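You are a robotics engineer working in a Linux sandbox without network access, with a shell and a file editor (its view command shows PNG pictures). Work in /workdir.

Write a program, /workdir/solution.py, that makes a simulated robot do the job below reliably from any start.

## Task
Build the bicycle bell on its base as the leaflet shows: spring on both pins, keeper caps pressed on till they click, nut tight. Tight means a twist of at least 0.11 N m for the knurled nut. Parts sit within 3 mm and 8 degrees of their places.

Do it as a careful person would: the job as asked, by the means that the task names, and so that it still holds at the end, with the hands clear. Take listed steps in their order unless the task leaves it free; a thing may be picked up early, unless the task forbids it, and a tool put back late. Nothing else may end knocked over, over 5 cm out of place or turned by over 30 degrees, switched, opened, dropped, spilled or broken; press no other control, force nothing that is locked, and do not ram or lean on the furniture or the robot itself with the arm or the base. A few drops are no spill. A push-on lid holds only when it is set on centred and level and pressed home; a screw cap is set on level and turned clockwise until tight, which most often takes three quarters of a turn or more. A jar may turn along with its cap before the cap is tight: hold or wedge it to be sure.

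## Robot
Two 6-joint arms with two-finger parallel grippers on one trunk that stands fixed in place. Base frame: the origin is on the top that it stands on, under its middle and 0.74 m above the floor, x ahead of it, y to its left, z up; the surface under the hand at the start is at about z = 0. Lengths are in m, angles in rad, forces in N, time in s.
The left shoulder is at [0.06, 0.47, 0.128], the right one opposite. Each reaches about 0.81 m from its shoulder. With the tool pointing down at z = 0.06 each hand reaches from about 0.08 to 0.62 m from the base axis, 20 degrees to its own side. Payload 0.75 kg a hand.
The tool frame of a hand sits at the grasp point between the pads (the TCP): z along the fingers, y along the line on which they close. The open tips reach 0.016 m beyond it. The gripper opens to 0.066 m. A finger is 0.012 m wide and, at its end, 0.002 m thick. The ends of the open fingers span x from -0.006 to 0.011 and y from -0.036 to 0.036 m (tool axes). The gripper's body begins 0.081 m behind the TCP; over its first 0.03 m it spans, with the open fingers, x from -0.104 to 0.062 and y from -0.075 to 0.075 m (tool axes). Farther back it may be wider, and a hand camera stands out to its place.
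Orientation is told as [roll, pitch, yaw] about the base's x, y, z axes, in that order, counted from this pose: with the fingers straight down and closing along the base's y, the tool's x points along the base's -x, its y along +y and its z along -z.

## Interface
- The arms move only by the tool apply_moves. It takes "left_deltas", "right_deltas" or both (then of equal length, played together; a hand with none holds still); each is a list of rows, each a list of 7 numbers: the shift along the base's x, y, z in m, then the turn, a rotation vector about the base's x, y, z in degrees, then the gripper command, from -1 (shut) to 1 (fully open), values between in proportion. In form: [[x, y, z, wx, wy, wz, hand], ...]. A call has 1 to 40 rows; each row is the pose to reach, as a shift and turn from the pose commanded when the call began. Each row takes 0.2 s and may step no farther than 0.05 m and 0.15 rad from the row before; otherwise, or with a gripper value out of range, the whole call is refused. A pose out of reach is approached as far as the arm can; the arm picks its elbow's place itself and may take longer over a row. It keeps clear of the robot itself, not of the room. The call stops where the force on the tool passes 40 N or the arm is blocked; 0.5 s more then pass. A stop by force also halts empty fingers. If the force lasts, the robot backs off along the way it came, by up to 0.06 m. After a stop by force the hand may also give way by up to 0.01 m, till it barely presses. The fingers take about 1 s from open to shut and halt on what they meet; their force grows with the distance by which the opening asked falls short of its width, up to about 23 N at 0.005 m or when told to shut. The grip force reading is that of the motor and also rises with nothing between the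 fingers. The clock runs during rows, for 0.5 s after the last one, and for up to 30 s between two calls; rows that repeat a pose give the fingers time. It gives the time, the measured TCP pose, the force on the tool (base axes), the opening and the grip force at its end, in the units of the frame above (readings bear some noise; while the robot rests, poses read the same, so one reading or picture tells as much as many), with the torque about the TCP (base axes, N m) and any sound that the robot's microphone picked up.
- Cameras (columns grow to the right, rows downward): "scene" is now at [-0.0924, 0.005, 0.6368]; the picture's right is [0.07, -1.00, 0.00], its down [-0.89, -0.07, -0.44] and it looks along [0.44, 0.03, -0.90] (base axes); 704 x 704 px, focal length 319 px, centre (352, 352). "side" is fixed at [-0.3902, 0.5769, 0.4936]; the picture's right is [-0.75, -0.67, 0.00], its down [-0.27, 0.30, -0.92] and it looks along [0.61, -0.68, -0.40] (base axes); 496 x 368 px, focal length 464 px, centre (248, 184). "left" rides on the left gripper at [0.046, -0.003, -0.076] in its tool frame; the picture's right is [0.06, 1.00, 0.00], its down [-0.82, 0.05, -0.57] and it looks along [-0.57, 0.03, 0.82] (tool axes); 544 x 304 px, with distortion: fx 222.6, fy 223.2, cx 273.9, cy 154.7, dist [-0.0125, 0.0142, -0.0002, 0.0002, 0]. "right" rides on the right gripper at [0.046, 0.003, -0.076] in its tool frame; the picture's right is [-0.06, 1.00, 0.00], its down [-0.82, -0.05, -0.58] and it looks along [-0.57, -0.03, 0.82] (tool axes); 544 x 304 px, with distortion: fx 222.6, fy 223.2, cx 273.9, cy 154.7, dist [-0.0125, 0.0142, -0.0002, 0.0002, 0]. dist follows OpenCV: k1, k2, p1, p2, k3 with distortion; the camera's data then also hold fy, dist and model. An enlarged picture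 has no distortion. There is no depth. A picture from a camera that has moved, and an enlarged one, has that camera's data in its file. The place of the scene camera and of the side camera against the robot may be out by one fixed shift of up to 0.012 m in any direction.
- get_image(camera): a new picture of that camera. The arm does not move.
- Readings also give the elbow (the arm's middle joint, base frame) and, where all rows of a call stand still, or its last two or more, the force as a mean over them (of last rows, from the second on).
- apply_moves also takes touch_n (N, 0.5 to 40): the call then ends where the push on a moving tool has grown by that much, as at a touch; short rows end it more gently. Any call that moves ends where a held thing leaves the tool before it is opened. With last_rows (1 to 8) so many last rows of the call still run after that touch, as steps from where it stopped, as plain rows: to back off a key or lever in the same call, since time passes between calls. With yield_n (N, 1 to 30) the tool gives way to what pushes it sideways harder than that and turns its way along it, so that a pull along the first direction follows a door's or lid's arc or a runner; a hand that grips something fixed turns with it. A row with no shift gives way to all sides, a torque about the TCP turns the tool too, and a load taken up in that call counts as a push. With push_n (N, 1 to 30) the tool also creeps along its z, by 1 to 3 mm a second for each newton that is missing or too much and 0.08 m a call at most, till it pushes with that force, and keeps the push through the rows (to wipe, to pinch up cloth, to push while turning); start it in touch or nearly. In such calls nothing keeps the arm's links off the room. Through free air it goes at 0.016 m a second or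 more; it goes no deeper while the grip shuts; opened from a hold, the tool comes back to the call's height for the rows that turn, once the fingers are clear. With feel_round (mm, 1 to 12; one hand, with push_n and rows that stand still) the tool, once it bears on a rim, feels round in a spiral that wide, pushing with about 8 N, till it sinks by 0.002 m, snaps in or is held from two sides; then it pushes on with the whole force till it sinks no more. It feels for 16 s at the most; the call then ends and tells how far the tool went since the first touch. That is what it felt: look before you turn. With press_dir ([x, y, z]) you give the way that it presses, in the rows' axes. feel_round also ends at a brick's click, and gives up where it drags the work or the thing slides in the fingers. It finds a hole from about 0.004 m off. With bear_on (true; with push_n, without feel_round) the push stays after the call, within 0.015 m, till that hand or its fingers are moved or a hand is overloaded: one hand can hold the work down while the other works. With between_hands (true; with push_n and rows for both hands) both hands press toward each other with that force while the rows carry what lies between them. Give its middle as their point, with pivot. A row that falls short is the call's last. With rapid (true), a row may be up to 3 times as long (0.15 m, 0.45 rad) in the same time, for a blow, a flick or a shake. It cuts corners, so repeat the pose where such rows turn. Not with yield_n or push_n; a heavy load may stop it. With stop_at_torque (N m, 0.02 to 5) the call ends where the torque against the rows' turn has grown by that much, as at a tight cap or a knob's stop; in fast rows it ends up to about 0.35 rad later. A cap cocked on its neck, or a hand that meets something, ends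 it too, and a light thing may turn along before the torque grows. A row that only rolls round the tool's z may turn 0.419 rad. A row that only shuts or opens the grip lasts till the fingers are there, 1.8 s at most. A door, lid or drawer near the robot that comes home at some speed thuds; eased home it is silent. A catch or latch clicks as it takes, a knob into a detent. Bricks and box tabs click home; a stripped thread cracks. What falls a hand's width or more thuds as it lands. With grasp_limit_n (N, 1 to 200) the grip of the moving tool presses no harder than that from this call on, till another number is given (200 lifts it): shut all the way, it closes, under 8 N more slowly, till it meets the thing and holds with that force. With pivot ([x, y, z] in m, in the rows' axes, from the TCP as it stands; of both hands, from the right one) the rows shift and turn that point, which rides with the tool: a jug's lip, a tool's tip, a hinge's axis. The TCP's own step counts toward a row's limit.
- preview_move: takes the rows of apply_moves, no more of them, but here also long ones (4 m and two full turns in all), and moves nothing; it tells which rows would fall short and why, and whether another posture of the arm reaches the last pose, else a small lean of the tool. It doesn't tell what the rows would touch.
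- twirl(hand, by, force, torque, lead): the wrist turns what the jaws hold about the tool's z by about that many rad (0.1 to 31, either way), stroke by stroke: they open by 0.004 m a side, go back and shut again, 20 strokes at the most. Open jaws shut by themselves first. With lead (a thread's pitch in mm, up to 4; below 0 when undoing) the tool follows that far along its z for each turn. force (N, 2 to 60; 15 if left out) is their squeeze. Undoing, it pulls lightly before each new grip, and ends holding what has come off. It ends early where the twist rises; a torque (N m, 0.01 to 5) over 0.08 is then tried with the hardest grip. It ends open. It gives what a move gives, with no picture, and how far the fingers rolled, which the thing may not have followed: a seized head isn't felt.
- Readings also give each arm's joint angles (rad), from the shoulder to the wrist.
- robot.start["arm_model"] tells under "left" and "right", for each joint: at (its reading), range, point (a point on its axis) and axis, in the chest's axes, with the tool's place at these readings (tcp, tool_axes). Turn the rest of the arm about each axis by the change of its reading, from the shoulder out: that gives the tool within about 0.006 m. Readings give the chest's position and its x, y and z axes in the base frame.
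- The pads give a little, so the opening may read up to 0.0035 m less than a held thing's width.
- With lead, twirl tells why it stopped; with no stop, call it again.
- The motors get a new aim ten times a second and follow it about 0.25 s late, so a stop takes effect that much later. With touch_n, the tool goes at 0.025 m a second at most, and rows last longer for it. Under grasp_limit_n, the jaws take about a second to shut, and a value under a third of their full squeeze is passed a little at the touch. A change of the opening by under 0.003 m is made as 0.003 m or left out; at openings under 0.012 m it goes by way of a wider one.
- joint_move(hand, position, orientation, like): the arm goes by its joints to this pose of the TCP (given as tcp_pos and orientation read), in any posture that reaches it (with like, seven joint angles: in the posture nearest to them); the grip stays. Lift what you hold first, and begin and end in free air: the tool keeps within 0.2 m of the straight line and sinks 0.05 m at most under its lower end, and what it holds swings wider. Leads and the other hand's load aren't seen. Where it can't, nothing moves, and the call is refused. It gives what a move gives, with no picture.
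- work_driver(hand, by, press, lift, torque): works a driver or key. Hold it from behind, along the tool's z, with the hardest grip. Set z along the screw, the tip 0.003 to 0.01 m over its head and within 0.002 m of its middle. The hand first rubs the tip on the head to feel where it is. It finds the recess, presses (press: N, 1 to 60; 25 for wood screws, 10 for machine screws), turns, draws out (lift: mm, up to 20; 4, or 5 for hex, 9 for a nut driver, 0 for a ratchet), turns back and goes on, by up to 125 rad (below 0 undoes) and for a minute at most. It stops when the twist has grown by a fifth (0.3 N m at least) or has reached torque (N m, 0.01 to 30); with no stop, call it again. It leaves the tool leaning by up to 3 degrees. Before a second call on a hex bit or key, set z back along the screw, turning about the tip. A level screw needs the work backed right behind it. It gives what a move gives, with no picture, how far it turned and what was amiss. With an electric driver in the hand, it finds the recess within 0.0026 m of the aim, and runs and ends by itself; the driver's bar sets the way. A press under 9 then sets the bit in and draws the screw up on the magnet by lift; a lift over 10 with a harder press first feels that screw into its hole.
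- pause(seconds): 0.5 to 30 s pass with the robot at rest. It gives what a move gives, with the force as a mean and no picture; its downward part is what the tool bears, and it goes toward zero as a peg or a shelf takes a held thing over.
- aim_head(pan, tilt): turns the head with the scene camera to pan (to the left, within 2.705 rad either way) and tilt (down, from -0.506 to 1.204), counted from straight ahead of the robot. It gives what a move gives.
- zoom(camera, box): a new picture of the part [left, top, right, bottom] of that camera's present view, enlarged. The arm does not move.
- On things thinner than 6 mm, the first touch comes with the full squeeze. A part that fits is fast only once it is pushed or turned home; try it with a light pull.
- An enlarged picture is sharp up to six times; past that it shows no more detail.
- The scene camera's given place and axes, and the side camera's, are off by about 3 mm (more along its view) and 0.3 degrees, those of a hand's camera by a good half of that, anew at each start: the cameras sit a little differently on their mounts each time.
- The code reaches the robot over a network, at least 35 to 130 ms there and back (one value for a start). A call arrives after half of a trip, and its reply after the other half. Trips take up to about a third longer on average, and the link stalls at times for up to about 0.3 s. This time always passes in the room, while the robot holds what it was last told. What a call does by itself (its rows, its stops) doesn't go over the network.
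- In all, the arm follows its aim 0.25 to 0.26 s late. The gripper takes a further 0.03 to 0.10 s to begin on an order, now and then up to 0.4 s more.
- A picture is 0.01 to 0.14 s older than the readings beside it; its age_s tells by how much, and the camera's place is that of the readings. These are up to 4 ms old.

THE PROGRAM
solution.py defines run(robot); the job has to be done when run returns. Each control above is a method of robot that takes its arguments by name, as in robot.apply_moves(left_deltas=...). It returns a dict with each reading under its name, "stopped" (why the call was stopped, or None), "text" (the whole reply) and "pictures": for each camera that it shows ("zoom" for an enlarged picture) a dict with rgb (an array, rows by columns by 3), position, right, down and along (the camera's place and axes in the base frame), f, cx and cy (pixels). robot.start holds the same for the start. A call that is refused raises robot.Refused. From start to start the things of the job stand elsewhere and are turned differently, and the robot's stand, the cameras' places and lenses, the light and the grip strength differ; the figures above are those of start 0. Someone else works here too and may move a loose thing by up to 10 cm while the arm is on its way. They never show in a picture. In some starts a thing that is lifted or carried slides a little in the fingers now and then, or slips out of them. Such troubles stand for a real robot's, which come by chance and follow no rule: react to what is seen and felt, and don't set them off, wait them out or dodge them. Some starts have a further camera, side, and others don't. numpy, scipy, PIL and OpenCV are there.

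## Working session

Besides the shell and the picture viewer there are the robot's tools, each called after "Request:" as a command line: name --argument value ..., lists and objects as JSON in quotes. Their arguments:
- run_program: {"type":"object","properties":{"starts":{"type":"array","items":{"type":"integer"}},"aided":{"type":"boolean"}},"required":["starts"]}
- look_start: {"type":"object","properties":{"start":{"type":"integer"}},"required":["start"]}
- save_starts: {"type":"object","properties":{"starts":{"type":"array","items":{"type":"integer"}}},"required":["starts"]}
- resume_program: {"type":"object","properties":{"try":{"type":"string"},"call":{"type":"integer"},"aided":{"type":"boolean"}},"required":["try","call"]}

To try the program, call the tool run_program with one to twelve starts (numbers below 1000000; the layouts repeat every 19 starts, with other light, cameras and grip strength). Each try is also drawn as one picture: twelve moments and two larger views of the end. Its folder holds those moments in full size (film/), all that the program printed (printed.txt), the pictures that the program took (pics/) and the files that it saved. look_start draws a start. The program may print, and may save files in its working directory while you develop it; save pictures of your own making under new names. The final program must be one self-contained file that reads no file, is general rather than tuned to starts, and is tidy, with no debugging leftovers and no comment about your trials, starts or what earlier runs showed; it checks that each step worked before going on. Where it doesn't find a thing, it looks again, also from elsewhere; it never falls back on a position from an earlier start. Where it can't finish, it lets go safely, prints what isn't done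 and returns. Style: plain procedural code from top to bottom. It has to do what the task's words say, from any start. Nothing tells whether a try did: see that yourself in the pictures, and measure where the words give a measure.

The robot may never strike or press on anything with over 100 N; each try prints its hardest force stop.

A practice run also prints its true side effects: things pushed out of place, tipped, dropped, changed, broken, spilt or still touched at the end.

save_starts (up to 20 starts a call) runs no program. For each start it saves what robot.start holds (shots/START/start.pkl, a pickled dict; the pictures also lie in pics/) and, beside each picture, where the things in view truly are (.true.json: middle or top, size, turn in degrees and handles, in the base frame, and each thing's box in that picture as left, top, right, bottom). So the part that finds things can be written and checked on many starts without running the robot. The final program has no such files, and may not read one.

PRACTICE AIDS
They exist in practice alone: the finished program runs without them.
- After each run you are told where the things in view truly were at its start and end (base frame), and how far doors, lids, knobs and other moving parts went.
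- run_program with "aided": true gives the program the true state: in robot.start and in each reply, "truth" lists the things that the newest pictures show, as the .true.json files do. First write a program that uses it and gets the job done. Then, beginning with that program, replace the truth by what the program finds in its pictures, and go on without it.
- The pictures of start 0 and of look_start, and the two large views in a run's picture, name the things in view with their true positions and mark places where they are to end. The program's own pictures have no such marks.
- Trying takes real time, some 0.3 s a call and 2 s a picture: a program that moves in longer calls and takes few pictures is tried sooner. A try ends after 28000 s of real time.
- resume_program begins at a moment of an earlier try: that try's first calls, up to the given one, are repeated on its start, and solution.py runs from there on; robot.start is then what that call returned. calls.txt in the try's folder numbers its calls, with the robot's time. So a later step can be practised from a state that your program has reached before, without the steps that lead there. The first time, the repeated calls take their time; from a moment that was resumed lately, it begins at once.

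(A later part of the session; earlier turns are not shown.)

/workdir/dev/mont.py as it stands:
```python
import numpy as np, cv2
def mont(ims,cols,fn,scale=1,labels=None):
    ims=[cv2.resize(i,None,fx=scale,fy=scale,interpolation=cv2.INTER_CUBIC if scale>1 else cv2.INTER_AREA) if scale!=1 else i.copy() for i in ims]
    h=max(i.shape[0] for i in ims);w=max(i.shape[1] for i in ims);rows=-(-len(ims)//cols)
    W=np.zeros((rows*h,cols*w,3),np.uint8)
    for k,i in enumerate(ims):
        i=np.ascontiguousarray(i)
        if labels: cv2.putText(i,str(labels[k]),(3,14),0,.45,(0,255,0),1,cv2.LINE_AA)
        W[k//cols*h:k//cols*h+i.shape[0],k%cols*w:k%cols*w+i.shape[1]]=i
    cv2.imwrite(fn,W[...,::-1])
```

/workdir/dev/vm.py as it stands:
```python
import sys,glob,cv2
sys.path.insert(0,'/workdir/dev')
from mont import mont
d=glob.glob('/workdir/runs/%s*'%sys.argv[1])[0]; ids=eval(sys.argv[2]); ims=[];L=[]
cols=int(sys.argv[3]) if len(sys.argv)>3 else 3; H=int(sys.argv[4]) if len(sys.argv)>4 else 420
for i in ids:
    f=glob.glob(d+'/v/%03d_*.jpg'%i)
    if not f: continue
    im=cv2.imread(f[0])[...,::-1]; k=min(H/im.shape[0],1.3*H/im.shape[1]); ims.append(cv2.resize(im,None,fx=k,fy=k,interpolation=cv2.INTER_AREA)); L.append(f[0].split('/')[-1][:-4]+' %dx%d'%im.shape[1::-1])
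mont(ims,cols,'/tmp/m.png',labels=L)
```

```bash
cd /workdir; grep -B1 'identify spring left\|  part spring' runs/033_start0/dbg.txt | grep '\[v' | tr -d '[]a-z ' | head -24| paste -sd,; python dev/vm.py 033_start0 "$(grep -B1 'identify spring left\|  part spring' runs/033_start0/dbg.txt | grep '\[v' | tr -d '[]a-z ' | sed -n 6,14p | paste -sd,)" 3 340
```

```text
36,37,38,39,40,47,49,50,51,53,55,57,58,59,61,63,67,69,70,71,78,88,90,92
```

View /tmp/m.png

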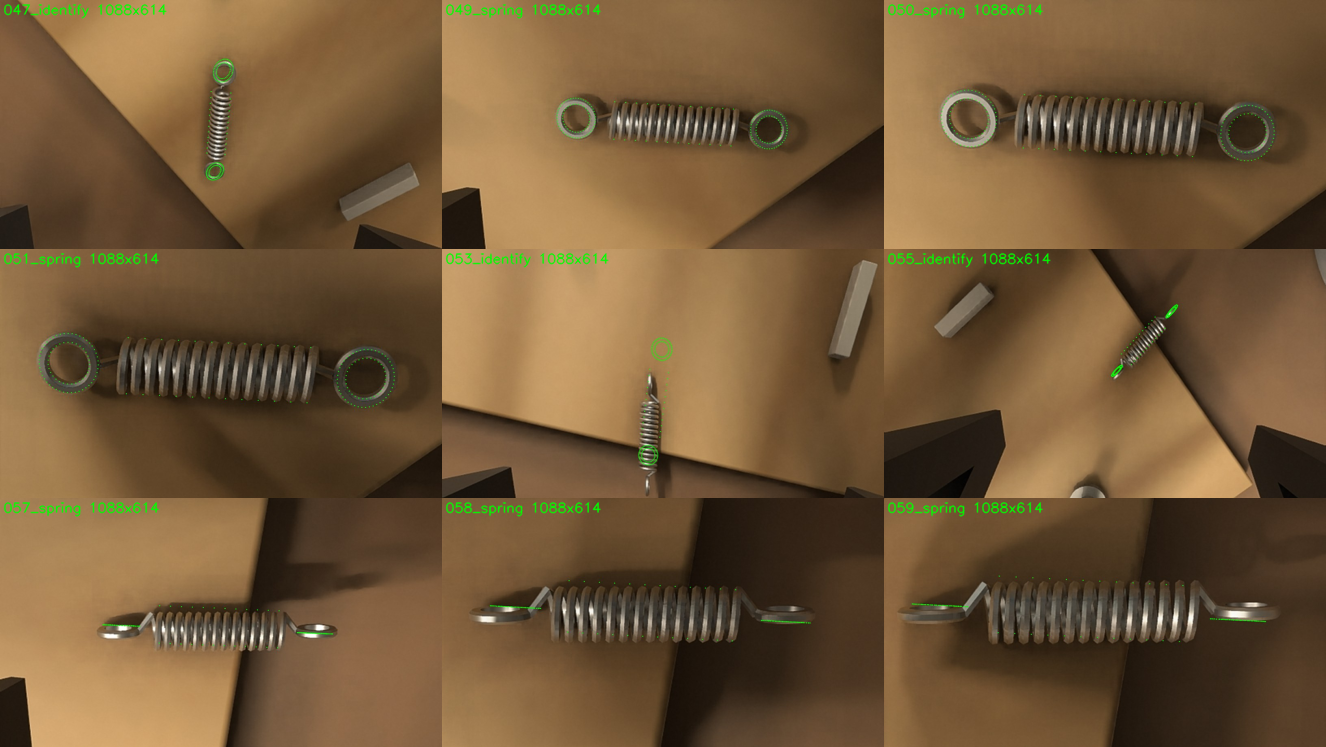

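```bash
cd /workdir; ls; wc -l src/*.py
```

```text
dev
pics
runs
shots
solution.py
src
start0
    20 src/00_head.py
   232 src/10_geom.py
   251 src/20_shapes.py
   179 src/30_fit.py
   266 src/40_arm.py
   179 src/50_clear.py
   333 src/60_see.py
   284 src/70_plan.py
   521 src/80_act.py
   277 src/90_run.py
  2542 total
```

```bash
cd /workdir; cat src/60_see.py
```

```text
# ---------------------------------------------------------------- finding things

WORK_AREA = np.array([[-0.06, -0.52], [0.56, 0.52]])
LEVELS = [DISH_HEIGHT, BOARD_TOP, 6 * MM, 0.0]
# The ways in which a part rests: by how many degrees it leans, and toward which of its own directions.
SIDES = dict(lever=[(0, 0), (169, 45), (90, 143), (90, -65)],
             spring=[(lean, 90) for lean in (0, 30, -30, 60, -60)],
             rotor=[(lean, 90) for lean in (0, 45, -45, 90, -90, 180)] + [(28, 0), (-28, 0)])


def lens_of(picture, tool=np.eye(4)):
    """A camera's lens, and its place on the tool or in the room."""
    return dict(mount=inverse(tool) @ prepared(picture)["frame"], f=picture["f"], cx=picture["cx"], cy=picture["cy"],
                size=np.array(picture["rgb"].shape[1::-1]), table=None)


def zoom_on(world, camera, points=None, spare=0.0):
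    """An enlarged picture of the points and so much (m) around them, or the whole picture."""
    lens, hand = world["lenses"][camera], world["hands"].get(camera)
    mend = true_tool(hand) @ inverse(hand["read"]) if hand else pose(world["shift"])
    frame, size = mend @ (hand["read"] if hand else np.eye(4)) @ lens["mount"], lens["size"]
    low, high = np.zeros(2), size
    if points is not None:
        pixels = project(dict(lens, frame=frame), points).reshape(-1, 2)
        extra = spare * lens["f"] / norm(np.reshape(points, (-1, 3)).mean(0) - frame[:3, 3])
        low, high = (pixels.min(0) - extra).clip(0, size), (pixels.max(0) + extra).clip(0, size)
        sides = np.maximum(high - low, size / 6)
        low = ((low + high - sides) / 2).clip(0, size - sides)
        high = low + sides
    view = prepared(world["robot"].zoom(camera=camera, box=np.r_[low, high].round().astype(int).tolist())["pictures"]["zoom"])
    view.update(frame=mend @ view["frame"], camera=camera)
    return view


def ground(view, height=0.0):
    """Where each pixel's line of sight meets a level plane, and whether that is in the work area."""
    pixels = np.stack(np.meshgrid(*map(np.arange, view["rgb"].shape[1::-1])), -1)
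    points = at_height(view, pixels, height)
    inside = ((points[..., :2] > WORK_AREA[0]) & (points[..., :2] < WORK_AREA[1])).all(-1)
    return points, inside & ((points - view["frame"][:3, 3]) @ view["frame"][:3, 2] > 0)


def silhouette(view, placed, grow=0.0):
    """Mask of the pixels that the shapes cover, grown by so much (m)."""
    mask = np.zeros(view["rgb"].shape[:2], np.uint8)
    for shape, frame in placed:
        for solid in shape["solids"]:
            points = carry(frame, solid["skin"] if solid["radius"] > 0.1 else solid["corners"])
            depths = carry(inverse(view["frame"]), points)[:, 2]
            if (depths > 0.02).sum() > 2:
                hull = cv2.convexHull(project(view, points[depths > 0.02]).clip(-9000, 9000).round().astype(np.int32))
                cv2.fillConvexPoly(mask, hull, 1)
                cv2.polylines(mask, [hull], True, 1, int(2 * grow * view["f"] / depths[depths > 0.02].mean()) + 1)
    return mask > 0


def tones(view):
    """Logarithms of red over green, of blue over green, and of the brightness."""
    logs = np.log(view["smooth"] + 4.0)
    return np.dstack([logs[..., 0] - logs[..., 1], logs[..., 2] - logs[..., 1], np.log(view["smooth"].mean(2) + 4.0)])


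def learn_table(world, view):
    """Notes the table's colour in this camera; all other colours are told against it."""
    shades = tones(view)
    bare = ground(view)[1] & ~silhouette(view, standing(world)) & (shades[..., 0] > 0.1) & (shades[..., 2] > 3.8)
    lens = world["lenses"][view["camera"]]
    if bare.mean() > 0.05 or lens["table"] is None:
        lens["table"] = np.median(shades[bare], axis=0) if bare.any() else world["lenses"]["scene"]["table"]


def colour_mask(world, view, colour):
    red, blue, light = np.moveaxis(tones(view) - world["lenses"][view["camera"]]["table"], -1, 0)
    if colour == "red":
        return red > 0.4
    if colour == "blue":
        return (red < -0.45) & (blue > 0.5)
    if colour == "gold":
        return (blue < -0.42) & (red < 0.3)
    grey = (blue - red > 0.24) & (blue - red < 0.95) & (blue > 0.06)
    return grey & (light > -0.1) if colour == "white" else grey & (light < -0.45) if colour == "black" else grey


def blobs(mask, smoothing=0):
    """The pixels of each patch of the mask, largest first."""
    mask = mask.astype(np.uint8)
    if smoothing:
        mask = cv2.morphologyEx(mask, cv2.MORPH_OPEN, np.ones((smoothing, smoothing), np.uint8))
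    _, labels, stats, _ = cv2.connectedComponentsWithStats(mask)
    order = [index for index in np.argsort(-stats[:, 4]) if index and stats[index, 4] > 5]
    return [np.argwhere(labels == index)[:, ::-1] for index in order[:30]]


def area_of(view, pixels):
    """The area that a patch on the table turns toward the camera."""
    ray = at_height(view, pixels.mean(0), 0.01) - view["frame"][:3, 3]
    return len(pixels) * (ray @ view["frame"][:3, 2]) ** 3 / norm(ray) / view["f"] ** 2


def standing(world, but=None):
    """All that is known to stand on the table, as shapes with their frames."""
    held = [hand["held"] for hand in world["hands"].values()] + [but]
    return world["fixed"] + [(part["shape"], part["frame"]) for part in world["parts"]
                             if part["frame"] is not None and not any(part is other for other in held)]


def find_leaflet(world, view):
    points, inside = ground(view)
    for pixels in blobs(colour_mask(world, view, "white") & inside & (points[..., 0] > 0.15), 3)[:3]:
        hull = cv2.convexHull(at_height(view, pixels, 0)[:, :2].astype(np.float32))
        hull = cv2.approxPolyDP(hull, 0.008, True)[:, 0]
        feet = [(a, b) for a, b in zip(hull, np.roll(hull, 1, 0)) if 0.3 < norm(a - b) < 0.5]
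        if feet:
            first, second = min(feet, key=lambda ends: norm(ends[0] + ends[1]))
            inward = np.cross(UP, [*(first - second), 0])
            inward *= np.sign(inward[:2] @ (first + second))
            return pose([*(first + second) / 2, 0], turn(UP * math.atan2(inward[1], inward[0])))
    return None


def find_stand(world, view):
    """The bell's frame, sought around each blue patch that may be the stand's block."""
    shape, best = stand_shape(), (None, 0.0)
    for pixels in blobs(colour_mask(world, view, "blue") & ground(view)[1] & ~silhouette(view, world["fixed"], 8 * MM), 3)[:3]:
        block = at_height(view, pixels.mean(0), 0.055)
        close = zoom_on(world, view["camera"], block, 0.115)
        guesses = [pose([*block[:2], DISH_HEIGHT]) @ spun(z=yaw) @ pose([-0.062, 0, 0]) for yaw in range(0, 360, 6)]
        best = max(best, locate(shape, guesses, [close], spread(20, 8, 0.3, 4), 0.025)[:2], key=lambda item: item[1])
    trace('stand', best[1])
    return best[0] if best[1] > 0.35 else None


def flat_on_table(view, frame):
    """A board's frame, levelled and moved along the line of sight onto the table."""
    top = at_height(view, project(view, carry(frame, BOARD_TOP * UP)), BOARD_TOP)
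    return pose(top - BOARD_TOP * UP, turn(UP * math.radians(yaw_of(frame))))


def find_board(world, view, shape, before):
    """A board's frame: where it was before, or else sought by the pattern of the things on it and checked by its edges."""
    if before is not None:
        close = zoom_on(world, view["camera"], before[:3, 3], 0.15)
        seen, match, _ = locate(shape, [before], [close], spread(10, 1, 0.2, 2), 0.015)
        if match > 0.28:
            return flat_on_table(view, seen)
    mask = colour_mask(world, view, "grey") | colour_mask(world, view, "red")
    patches = blobs(mask & ground(view)[1] & ~silhouette(view, world["fixed"], 2 * MM))
    spots = [at_height(view, pixels.mean(0), 0.025)[:2] for pixels in patches if 3e-5 < area_of(view, pixels) < 2e-3]
    guesses = []
    for first, second in itertools.permutations(spots, 2):
        for a, b in itertools.combinations(shape["marks"], 2):
            if abs(norm(first - second) - norm(a - b)) < 0.01:
                axes = turn(UP * (math.atan2(*(first - second)[::-1]) - math.atan2(*(a - b)[::-1])))
                frame = pose([*(first + second - axes[:2, :2] @ (a + b)) / 2, 0], axes)
                misses = np.linalg.norm((shape["marks"] @ axes[:2, :2].T + frame[:2, 3])[:, None] - spots, axis=2).min(1)
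                guesses.append((np.exp(-(misses / 0.012) ** 2).sum(), frame))
    best, tried = (None, 0.0), []
    for score, guess in sorted(guesses, key=lambda item: -item[0]):
        if score > 2.2 and len(tried) < 4 and all(norm(gap(guess, other)[:3]) > 0.02 for other in tried):
            tried.append(guess)
            close = zoom_on(world, view["camera"], guess[:3, 3], 0.15)
            guesses = [guess @ spun(z=yaw) for yaw in (-4, -2, 0, 2, 4)]
            fit = locate(shape, guesses, [close], spread(10, 1, 0.2, 2), 0.015)
            trace('board', score, fit[1])
            best = max(best, (fit[0], fit[1] * score / 4), key=lambda item: item[1])
    return flat_on_table(view, best[0]) if best[1] > 0.2 else None


def support_under(world, view, pixel):
    """The height of the level surface that a line of sight meets first: the dish, a board, the plate or the table."""
    blocks = obstacles([item for item in world["fixed"][1:] if item[0] is not world["leaflet"]])
    for height in LEVELS[:-1]:
        if room_for(blocks, at_height(view, [pixel], height + 6 * MM) - 8 * MM * UP)[0] < 0:
            return height
    return 0.0


def lying_poses(part):
    """The turns in which a part may have come to rest, in one list for each side that it may lie on."""
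    if part["kind"] == "dome":
        return [[np.eye(4)] + [spun(z=yaw) @ spun(x=18) for yaw in range(0, 360, 45)]]
    if part["kind"] == "gear" or not part["period"]:
        phases = [spun(z=yaw) for yaw in ((0, 4, -4, 8) if part["period"] else (0,))]
        sideways = [[spun(z=quarter + yaw) @ spun(y=90) for yaw in range(0, 90, 18)] for quarter in range(0, 360, 90)]
        return [phases, [phase @ spun(y=180) for phase in phases], *sideways]
    return [[spun(z=yaw) @ spun(y=lean) @ spun(z=-toward) for yaw in range(0, part["period"], 12)]
            for lean, toward in SIDES[part["kind"]]]


def finger_cover(hand):
    return fingers_shape(hand["opening"]), grip_frame(hand), 1.0 * MM


def covers_for(world, view, part):
    """What may hide a loose part in this view: the fingers before a hand's camera, the stand and what is built on it."""
    hand = world["hands"].get(view["camera"])
    built = [(other["shape"], other["frame"], 0.3 * MM) for other in world["parts"] if other["built"] and other is not part]
    return ([finger_cover(hand)] if hand else []) + [(world["stand"], world["bell"], 0.0)] + built


def unexplained(pixels, normals, known, scale):
    """For each edge point, whether no edge of a known thing runs there too. The scale is in pixels per m."""
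    apart = pixels[:, None] - known[0]
    near = (np.abs((apart * known[1]).sum(2)) < 1.2 * MM * scale) & (np.linalg.norm(apart, axis=2) < 2.5 * MM * scale)
    return ~(near & (np.abs(normals @ known[1].T) > 0.9)).any(1)


def all_round(pixels, borne, scale):
    """The mean of how well the edge points are borne out, by length of edge, with the worst sides counted twice."""
    cells = np.unique(np.round(pixels / (1.2 * MM * scale)), axis=0, return_inverse=True)[1].ravel()
    weights = 1 / np.bincount(cells)[cells]
    sides = (np.arctan2(*(pixels - np.average(pixels, 0, weights)).T) * 3 / np.pi + 3).astype(int)
    means = sorted(np.average(borne[sides == side], 0, weights[sides == side]) for side in set(sides))
    return 0.6 * np.average(borne, 0, weights) + 0.6 * np.mean(means[:2])


def likeness(world, view, part, frame, covers, known):
    """How well a fit is borne out: by edges that nothing else accounts for, by its colour, and by standing out."""
    placed, scale = [(part["shape"], frame)], view["f"] / norm((frame - view["frame"])[:3, 3])
    _, _, pixels, normals = seen_edges(part["shape"], frame, view, covers)
    seen = ~silhouette(view, [cover[:2] for cover in covers[:view["camera"] in world["hands"]]], MM)
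    inside = silhouette(view, placed) & seen
    around = silhouette(view, placed, 4 * MM) & ~silhouette(view, placed, MM) & seen
    if min(inside.sum(), around.sum()) < 20 or len(pixels) < 12:
        return 0.0
    offsets, strengths = edge_peaks(view, pixels, normals, 4)
    borne = (strengths * np.exp(-0.5 * (offsets / 1.2) ** 2)).max(1)
    match = all_round(pixels, borne * (0.25 + 0.75 * unexplained(pixels, normals, known, scale)), scale)
    match *= min(1, 0.35 + len(pixels) / len(seen_edges(part["shape"], frame, view, border=-2000)[0]))
    bore = part["shape"].get("bore")
    if bore and len(seen_edges(bore, frame, view, covers)[0]) > 20:
        match *= min(1.2, 0.5 + refine(bore, frame, [view], frame, spread(0.3, 0.3, 0.1, 0.1), covers, (1.5, 1.0))[1])
    if part["kind"] == "spring":
        match *= min(1, np.median(np.hypot(view["gx"], view["gy"]).sum(2)[inside]) / (6 * view["grain"]))
    if part["kind"] in ("lever", "rotor") and lean_of(frame) > 135:
        match *= 0.75
    shades, colour = tones(view), colour_mask(world, view, part["colour"])
    odd = np.linalg.norm((shades[inside] - np.median(shades[around], axis=0)) * [2, 2, 1], axis=1) > 0.3
    match *= min(1, 0.3 + 2 * odd.mean()) * min(1, (0.6 if part["colour"] == "grey" else 0.25) + 1.2 * colour[inside].mean())
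    return match * (1 - 0.3 * colour[around].mean())


def settled(part, frame):
    """Of the frames in which a part looks the same: right side up and, if it is round, with its y level."""
    if part["kind"] in ("ring", "spring") and frame[2, 2] < 0:
        frame = frame @ pose(2 * part["middle"]) @ spun(x=180)
    if part["kind"] in ("cap", "nut") and lean_of(frame) < 25:
        frame = pose(carry(frame, part["middle"]) - part["middle"])
    return frame if part["period"] else frame @ spun(z=math.degrees(math.atan2(frame[2, 1], frame[2, 0])))


def on_peg(part, frame):
    return part["peg"] is not None and norm((frame - part["peg"])[:3, 3] * [1, 1, 2]) < 7 * MM and lean_of(frame) < 15


def rested(world, part, frame, eye):
    """The frame, moved along the line of sight till the part lies on something. None if it can lie on nothing."""
    blocks, lowest = obstacles(world["fixed"]), carry(frame, part["corners"])[:, 2].min()
    if lowest > DISH_HEIGHT + 3 * MM and norm((frame - world["bell"])[:2, 3]) < 0.045:
        return frame
    ray = unit(carry(frame, part["middle"]) - eye)
    if part["peg"] is not None and lean_of(frame) < 15:
        result = shifted(frame, ray * (part["peg"] - frame)[2, 3] / ray[2])
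        if on_peg(part, result):
            return result
    for level in sorted(LEVELS, key=lambda level: abs(level - lowest)):
        result = shifted(frame, ray * (level - lowest) / ray[2])
        x, y, z = carry(result, part["middle"])
        inner, under = room_for(blocks, np.array([[x, y, 0.3 * level + 0.7 * z], [x, y, level - 2 * MM]]))
        if inner > 0 > under and abs(level - lowest) < 0.03:
            return result
    return None


def identify(world, part, camera, spot, reach):
    """Fits the part, in any way it may lie, to what shows near a spot. Gives its frame and the likeness."""
    view = zoom_on(world, camera, spot, part["radius"] + reach + 8 * MM)
    pixel, eye, covers, fits = project(view, spot), view["frame"][:3, 3], covers_for(world, view, part), []
    floor, depth = support_under(world, view, pixel), 12 if camera in world["hands"] else 4
    for turns in lying_poses(part):
        heights = [floor - carry(turned, part["corners"] - part["middle"])[:, 2].min() for turned in turns]
        guesses = [pose(at_height(view, pixel, height)) @ turned @ pose(-part["middle"]) for turned, height in zip(turns, heights)]
        fits += fits_near(part["shape"], guesses, [view], spread(15, depth, 10, 12), reach, covers, 3)
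    if part["peg"] is not None and norm((carry(part["peg"], part["middle"]) - spot)[:2]) < reach + 0.015:
        fits += fits_near(part["shape"], [part["peg"]], [view], spread(15, depth / 3, 2, 8), 0.012, covers, 2)
    nearby = [item for item in standing(world, part)[1:] if norm((item[1][:3, 3] - spot)[:2]) < 0.2]
    known = seen_edges(dict(pieces=[(world["stand"], world["bell"])] + nearby), np.eye(4), view)[2:]
    best = fits[0][0], 0.0
    for seen, match, _ in sorted(fits, key=lambda fit: -fit[1]):
        frame = rested(world, part, settled(part, seen), eye) if 1.5 * match > best[1] else None
        if frame is not None:
            # A fit that must be moved far along the line of sight is of the wrong size.
            stretch = norm(carry(frame, part["middle"]) - eye) / norm(carry(seen, part["middle"]) - eye)
            like = likeness(world, view, part, seen, covers, known) * math.exp(-((stretch - 1) / 0.12) ** 2)
            best = max(best, (frame, like), key=lambda item: item[1])
    trace_view('identify', view, [(part["shape"], best[0])], covers)
    trace_identify(world, part, view, spot, reach, *best)
    return best


def seek_in(world, part, view):
    """The best fit of a part among the patches of its colour that nothing known accounts for."""
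    mask = colour_mask(world, view, part["colour"]) & ground(view, 0.01)[1]
    light, contrast = tones(view)[..., 2], {"grey": 1, "black": -1}.get(part["colour"], 0)
    fingers = [finger_cover(hand)[:2] for name, hand in world["hands"].items() if name == view["camera"]]
    for shape, frame in standing(world, part) + fingers:
        for solid in shape["solids"]:
            region = silhouette(view, [(dict(solids=[solid]), frame)], (3 if contrast else 1) * MM + 0.05 * solid["radius"])
            if not solid.get("flat"):
                mask &= ~region
            elif contrast and shape is world["stand"] and region.any():
                mask &= ~region | (contrast * (light - np.median(light[region])) > 0.35)
    best = None, 0.0
    patches = blobs(cv2.morphologyEx(mask.astype(np.uint8), cv2.MORPH_CLOSE, np.ones((3, 3), np.uint8)), 2)
    spots = [at_height(view, pixels.mean(0), support_under(world, view, pixels.mean(0)) + 0.01)
             for pixels in patches if 0.1 < area_of(view, pixels) / part["radius"] ** 2 < 6]
    blocks = obstacles(world["fixed"])
    for spot in [spot for spot in spots if room_for(blocks, spot[None])[0] > 3 * MM
                 and all(norm((spot - carry(decoy, part["middle"]))[:2]) > 0.015 for decoy, _ in part["decoys"])][:5]:
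        fit = identify(world, part, view["camera"], spot, 0.004 + 0.5 * part["radius"])
        best = max(best, fit, key=lambda item: item[1])
    return best


def whole_table(world):
    return zoom_on(world, "scene", [[x, y, 0] for x in WORK_AREA[:, 0] for y in WORK_AREA[:, 1]])


def table_views(world):
    """The work area in three overlapping pictures of the scene camera."""
    return [zoom_on(world, "scene", [[x, y + side, 0] for x in WORK_AREA[:, 0] for side in (-0.19, 0.19)])
            for y in (0, 0.32, -0.32)]
```

```bash
cd /workdir; sed -n 1,270p src/80_act.py
```

```text
# ---------------------------------------------------------------- looking with the hands

GOOD_MATCH = 0.28


def spread_in(frame, origin, sigmas):
    """Covariance of a pose at origin, from spreads in mm and degrees along and about the axes of a frame."""
    axes = frame[:3, :3]
    mix = np.block([[axes, np.cross(axes.T, origin - frame[:3, 3]).T], [np.zeros((3, 3)), axes]])
    return mix @ np.diag(np.r_[np.array(sigmas[:3]) * MM, np.radians(sigmas[3:])] ** 2) @ mix.T


def hand_covers(world, hand, *apart_from):
    """What may hide something at the bell from a hand's camera, apart from the base itself."""
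    others = [part for part in world["parts"] if not any(part is other for other in apart_from)]
    covers = [finger_cover(hand)] + [(part["shape"], part["frame"], 0.4 * MM) for part in others if part["built"]]
    return covers + [(part["shape"], grip_frame(hand) @ hand["hold"], MM) for part in others if part is hand["held"]]


def sight_fingers(world, hand):
    """Finds where the fingertips lie before the hand's camera."""
    frame, shape = grip_frame(hand), fingers_shape(hand["opening"])
    view = zoom_on(world, hand["name"], carry(frame, shape["points"]), 8 * MM)
    seen, match, _ = locate(shape, [frame], [view], spread(3, 3, 0.2, 0.2), 6 * MM)
    trace_view('fingers', view, [(shape, seen)])
    trace('fingers', match, carry(inverse(true_tool(hand)), seen[:3, 3]) * 1e3)
    if match > GOOD_MATCH:
        hand["tips"] = carry(inverse(true_tool(hand)), seen[:3, 3])
    return match > GOOD_MATCH


def sight_fixed(world, hand, shape, frame, covariance, reach, but=None):
    """Fits something whose frame is known in a hand's camera, and mends the hand's pose by it."""
    view, covers = zoom_on(world, hand["name"], carry(frame, shape["points"]), reach), hand_covers(world, hand, but)
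    deeper = unit(frame[:3, 3] - view["frame"][:3, 3]) * math.sqrt(covariance[2, 2])
    guesses = [shifted(frame, share * deeper) for share in (0, 0.9, -0.9, 1.8, -1.8)]
    seen, match, _ = locate(shape, guesses, [view], covariance, reach, covers, 8)
    trace_view('fixed', view, [(shape, seen)], covers)
    trace('  fixed', match, gap(frame, seen) * DEG, hand['offset'] * 1e3, np.degrees(turn_of(hand['lean'])))
    if match > 0.22:
        correct(hand, seen, frame)
        hand["at_bell"] = hand["lean"], hand["offset"]
    return match > 0.22


def sight_surroundings(world, hand, view):
    """Mends a hand's pose by all that is known and shows in its whole picture. Tells whether that was enough."""
    eye, covers = view["frame"], hand_covers(world, hand)
    loose = [(part["shape"], part["frame"]) for part in world["parts"] if part["pegged"] and part["frame"] is not None]
    fixed = [(shape, frame) for shape, frame in world["fixed"][1:] if shape is not world["leaflet"]]
    scene = dict(pieces=[(shape, inverse(eye) @ frame) for shape, frame in fixed[:1] + loose + fixed[1:]])
    starts = [(0.5, eye)]
    for guess in (eye @ spun(z=twist) for twist in (0, 3, -3)):
        for score, shift in slide(scene, guess, view, 36, covers, 2):
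            starts.append((score * (1 - (norm(shift) / 70) ** 2), guess @ pose(rotation=turn(np.array([-shift[1], shift[0], 0]) / view["f"]))))
    covariance = spread_in(true_tool(hand), eye[:3, 3], (5, 5, 5, 3, 3, 3))
    fits = [refine(scene, start, [view], eye, covariance, covers, (6.0, 3.0, 1.5, 1.0))
            for _, start in sorted(starts, key=lambda item: -item[0])[:4]]
    seen, match, _ = max(fits, key=lambda fit: fit[1])
    count = len(seen_edges(scene, seen, view, covers)[0])
    trace_view('around', view, [(scene, seen)], covers[:1])
    trace('  around', match, count, gap(eye, seen) * DEG)
    if match < 0.33 or count < 150:
        return False
    correct(hand, seen, eye)
    view["frame"] = eye @ inverse(seen) @ eye
    return True


def sight_bell(world, hand, rough):
    """Mends a hand's pose by the bell's base or, once that is covered, by the dome."""
    dome = part_of(world, "dome")
    if dome["built"]:
        seat = seat_of(world, dome)
        require(sight_fixed(world, hand, dome["shape"], seat, spread(8, 5, 0.05, 0.05), 0.015 if rough else 4 * MM, dome), "the dome was not seen")
        sight_fixed(world, hand, world["crown"], seat, spread(0.7, 0.2, 0.05, 0.05), 1.5 * MM, dome)
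        return
    if rough:
        require(sight_fixed(world, hand, world["stand"], world["bell"], spread(12, 9, 3, 3), 0.03), "the stand was not seen")
    require(sight_fixed(world, hand, world["dish"], world["bell"], spread(2, 2, 1, 1), 3 * MM), "the base was not seen")


def close_up(world, hand, part, reach):
    return zoom_on(world, hand["name"], carry(part["frame"], part["corners"]), reach + 3 * MM)


def fit_part(view, part, covariance, reach, covers, turns=(np.eye(4),), depths=(0,)):
    """Fits a part near its known frame. Gives the frame and the match.

    The search starts from each of the turns, and from each of the depths, which are shares of its distance."""
    about, away = pose(part["middle"]), carry(part["frame"], part["middle"]) - view["frame"][:3, 3]
    guesses = [shifted(part["frame"], depth * away) @ about @ turned @ inverse(about) for turned in turns for depth in depths]
    seen, match, _ = locate(part["shape"], guesses, [view], covariance, reach, covers)
    trace_view(part['kind'], view, [(part["shape"], seen)], covers)
    trace('  part', part['name'], match, gap(part['frame'], seen) * DEG)
    return seen, match


def swings(part, most):
    """The yaws from which to search for a part that may have turned by so many degrees."""
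    most = min(most, 5) if part["kind"] == "gear" else most if part["period"] else 0
    return sorted(np.linspace(-most, most, 2 * round(most / 5) + 1), key=abs)


def grips(hand, part):
    return part["width"] - 3.8 * MM < hand["opening"] < part["width"] + 1.5 * MM


def sight_held(world, hand):
    """Measures how the part lies between the fingers; it may have slid or twisted there."""
    part, frame = hand["held"], grip_frame(hand)
    part["frame"] = frame @ hand["hold"]
    require(grips(hand, part), "it has left the fingers")
    covers = [finger_cover(hand), (world["post"], world["bell"], 0.5 * MM)]
    covariance = spread_in(frame, part["frame"][:3, 3], (1.5, 0.6, 1.0, 1.5, 2.5, 4))
    seen, match = fit_part(close_up(world, hand, part, 3 * MM), part, covariance, 3 * MM, covers)
    if match < max(0.4, 0.8 * hand["match"]):
        axes = part["frame"][:3, :3].T @ frame[:3, :3]
        turns = [spun(*pitch * axes[:, 1]) @ spun(z=yaw) for pitch in sorted(range(-40, 41, 10), key=abs)
                 for yaw in swings(part, 12)]
        wider = fit_part(close_up(world, hand, part, 8 * MM), part, 9 * covariance, 8 * MM, covers, turns)
        seen, match = wider if wider[1] > 1.15 * match else (seen, match)
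    hand["unseen"] = 0 if match > GOOD_MATCH else hand["unseen"] + 1
    require(hand["unseen"] < 3, "it was not seen in the fingers")
    if match > GOOD_MATCH:
        part["frame"], hand["hold"], hand["match"] = seen, inverse(frame) @ seen, max(match, 0.9 * hand["match"])


def sight_built(world, hand, part, swing, loose=False):
    """Measures a part on the bell that may have swung by so many degrees or, if loose, be off its seat."""
    riders = [other for other in world["parts"] if other["host"] is part and other["built"] and part["kind"] == "rotor"]
    place = seat_of(world, part)[:3, 3] + UP * part["drop"] * (part["kind"] == "nut") / 2
    model = dict(part, frame=pose(place, turn(UP * math.radians(yaw_of(part["frame"])))))
    if part["kind"] == "spring":
        model["frame"], swing = seat_of(world, part), 0
    if riders:
        model["shape"] = rotor_shape(*([other["seat"][0] for other in riders if other["kind"] == kind] for kind in ("ring", "cap")))
    covers = hand_covers(world, hand, part, *riders, part["kind"] == "spring" and part["host"]) + [(world["post"], world["bell"], 0)]
    turns = [spun(z=yaw) for yaw in swings(part, swing)]
    view = close_up(world, hand, model, 4 * MM if loose else 1.5 * MM)
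    seen, match = fit_part(view, model, spread(0.7, 0.7, 1.0, 4 if swing else 1), 1.4 * MM, covers, turns)
    if loose:
        turns = [spun(z=yaw) for yaw in (0, 7, -7)] if part["kind"] == "spring" else turns
        free = fit_part(view, model, spread(2, 2, 2, 4), 4 * MM, covers, turns, (0, -0.02, 0.02, -0.04))
        seen, match = free if free[1] > (1.0 if part["kind"] == "nut" else 1.15) * match else (seen, match)
    # Depth is the least sure, and only the spring can lie a little lower than its seat.
    ray, sunk = seen[:3, 3] - view["frame"][:3, 3], (seat_of(world, part) - seen)[2, 3]
    if 0 < sunk < 6 * MM and part["kind"] != "spring":
        seen = shifted(seen, ray * sunk / ray[2])
    if match > GOOD_MATCH:
        part["frame"] = seen
        for rider in riders:
            rider["frame"] = seat_of(world, rider)
    return match > GOOD_MATCH


def follow_part(world, hand, part, reach):
    """Fits a part that is to be taken in a hand's camera. What it seems shifted by is put down to the hand."""
    covers = hand_covers(world, hand, part) + [(world["post" if part["frame"][2, 3] > 0.07 else "stand"], world["bell"], MM)]
    turns = [spun(z=yaw) for yaw in swings(part, 6 if reach > 5 * MM else 0)]
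    depths = (0, -0.04, 0.04) if reach > 3 * MM else (0,)
    rolls = part["kind"] == "spring" and not part["pegged"]
    covariance = spread(reach / MM, min(reach / MM, 4), 8 if rolls else 1, 3)
    seen, match = fit_part(close_up(world, hand, part, reach), part, covariance, reach, covers, turns, depths)
    # At the first look, a part's peg may be taken for the part.
    found = match > (0.22 if reach < 5 * MM else 0.36 if part["pegged"] else GOOD_MATCH)
    if found:
        shift = carry(part["frame"], part["middle"]) - carry(seen, part["middle"])
        hand["offset"], part["frame"] = hand["offset"] + shift, shifted(seen, shift)
    return found


# ---------------------------------------------------------------- taking and placing

def bring(world, hand, frame):
    """Parks the other hand, and takes this one to a frame in free air."""
    for other in world["hands"].values():
        if other is not hand:
            park(obstacles(standing(world)), other)
    travel(obstacles(standing(world)), hand, frame)


def look_from(world, hands, point, distance, side=None):
    """Brings one of the hands to where it sees a point. Gives that hand and its whole picture, or None."""
    lookout = plan_lookout(world, hands, point, distance, side)
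    if lookout is None:
        return None
    hand, frame = lookout
    trust_bell(hand)
    set_opening(hand, FULL_OPENING)
    bring(world, hand, frame)
    view = zoom_on(world, hand["name"])
    view["placed"] = sight_surroundings(world, hand, view)
    learn_table(world, view)
    return hand, view


def rake(world, hand, part):
    """Draws a part away from the mast toward a slanting hand, whose shut fingers reach over it and bear on its top."""
    frame, top = grip_frame(hand), carry(part["frame"], part["corners"])[:, 2].max()
    way, middle = unit(-frame[:3, 2] * [1, 1, 0]), carry(part["frame"], part["middle"]) * [1, 1, 0]
    aside = unit(middle - (middle @ way) * way)
    above = pose(middle - 7 * MM * way + 2 * MM * aside + (top + 8 * MM) * UP, turn(0.1 * np.cross(UP, way)) @ frame[:3, :3])
    require(min(clearance(obstacles(standing(world, part)), above, 0.0)) > MM, "there is no room to reach over it")
    rise(hand, 0.02, -frame[:3, 2])
    set_opening(hand, 0.0)
    sink(hand, shifted(above, 0.016 * way), back=unit(way - UP), last=5 * MM)
    follow_part(world, hand, part, 4 * MM)
    sink(hand, above, back=way, last=3 * MM)
    trace('  above', gap(above, grip_frame(hand)) * DEG, hand['lead'] * DEG)
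    sink(hand, shifted(grip_frame(hand), MM * way + (above - grip_frame(hand))[2, 3] * UP - 8 * MM * UP), guided=True)
    trace('  hook', gap(above, grip_frame(hand)) * DEG, hand['lead'] * DEG)
    sink(hand, shifted(grip_frame(hand), 0.024 * way - MM * UP), back=-way, last=5 * MM)
    part["frame"], part["failed"] = shifted(part["frame"], 0.015 * way), []
    rise(hand, 2 * HOVER, -frame[:3, 2])
    hand["retreat"] = None


def pick(world, part, plan):
    """Takes a part and lifts it. One that is not seen gets a second look before it counts as lost."""
    hand, grip, back = plan["hand"], plan["grip"], plan["back"]
    set_opening(hand, plan["opening"], grasp_limit_n=200)
    bring(world, hand, shifted(part["frame"] @ grip, (plan["distance"] + 0.02) * back))
    if not part["pegged"]:
        sight_surroundings(world, hand, zoom_on(world, hand["name"]))
    part["failed"].append((hand["name"], part["frame"] @ grip))
    part["sure"] = False
    for reach, height, last in ((0.015, plan["distance"] - 0.01, 5 * MM), (4 * MM, 0.012, 3 * MM), (2 * MM, 0.0, 2 * MM)):
        if not follow_part(world, hand, part, reach) and height > 0:
            part["frame"] = None if len(part["failed"]) % 2 == 0 else part["frame"]
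            raise Mishap("it was not at its place")
        goal = shifted(part["frame"] @ grip, height * back)
        sink(hand, goal, back=back, last=last)
        short = (grip_frame(hand) - goal)[:3, 3] @ back
        if short > 4.5 * MM and "robot's body" in hand["reply"]["text"] and back[2] < 0.85:
            rake(world, hand, part)
            raise Mishap("it lay too near the mast")
        require(short < 4.5 * MM, "the fingers did not get down to it")
    if short < -1.5 * MM:
        rise(hand, 8 * MM, back)
        short = sink(hand, shifted(goal, MM * back), back=back, last=1.5 * MM)
        require(short < 3.5 * MM, "the fingers did not get down to it")
    set_opening(hand, 0.0, grasp_limit_n=part["squeeze"])
    trace('  shut', hand['opening'] * 1e3, short * 1e3, gap(part['frame'] @ grip, grip_frame(hand))[:3] * 1e3)
    require(grips(hand, part), "the fingers missed it")
    hand.update(held=part, hold=inverse(grip_frame(hand)) @ part["frame"], match=0.0, unseen=1)
    part["pegged"] = part["over_bell"] = False
    sight_held(world, hand)
    rise(hand, plan["distance"], back)
    sight_held(world, hand)
    part["failed"].pop()


def let_go(world, hand, distance, share=1.0):
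    """Opens as wide as there is room for, and draws back."""
    part, frame = hand["held"], grip_frame(hand)
    part["frame"] = frame @ hand["hold"]
    blocks = obstacles(standing(world))
    roomy = clearance(blocks, shifted(frame, 3 * MM * UP), wide_opening(part))[0] > 2.5 * MM
    hand["held"] = None
    set_opening(hand, wide_opening(part) if roomy else release_opening(part), grasp_limit_n=200)
    trace('  open', roomy, gap(frame, grip_frame(hand))[:3] * 1e3)
    rise(hand, distance, share=share)


def put_down(world, hand):
    """Sets the held part down at a free place."""
    part, blocks = hand["held"], obstacles(standing(world))
    trust_bell(hand)
```

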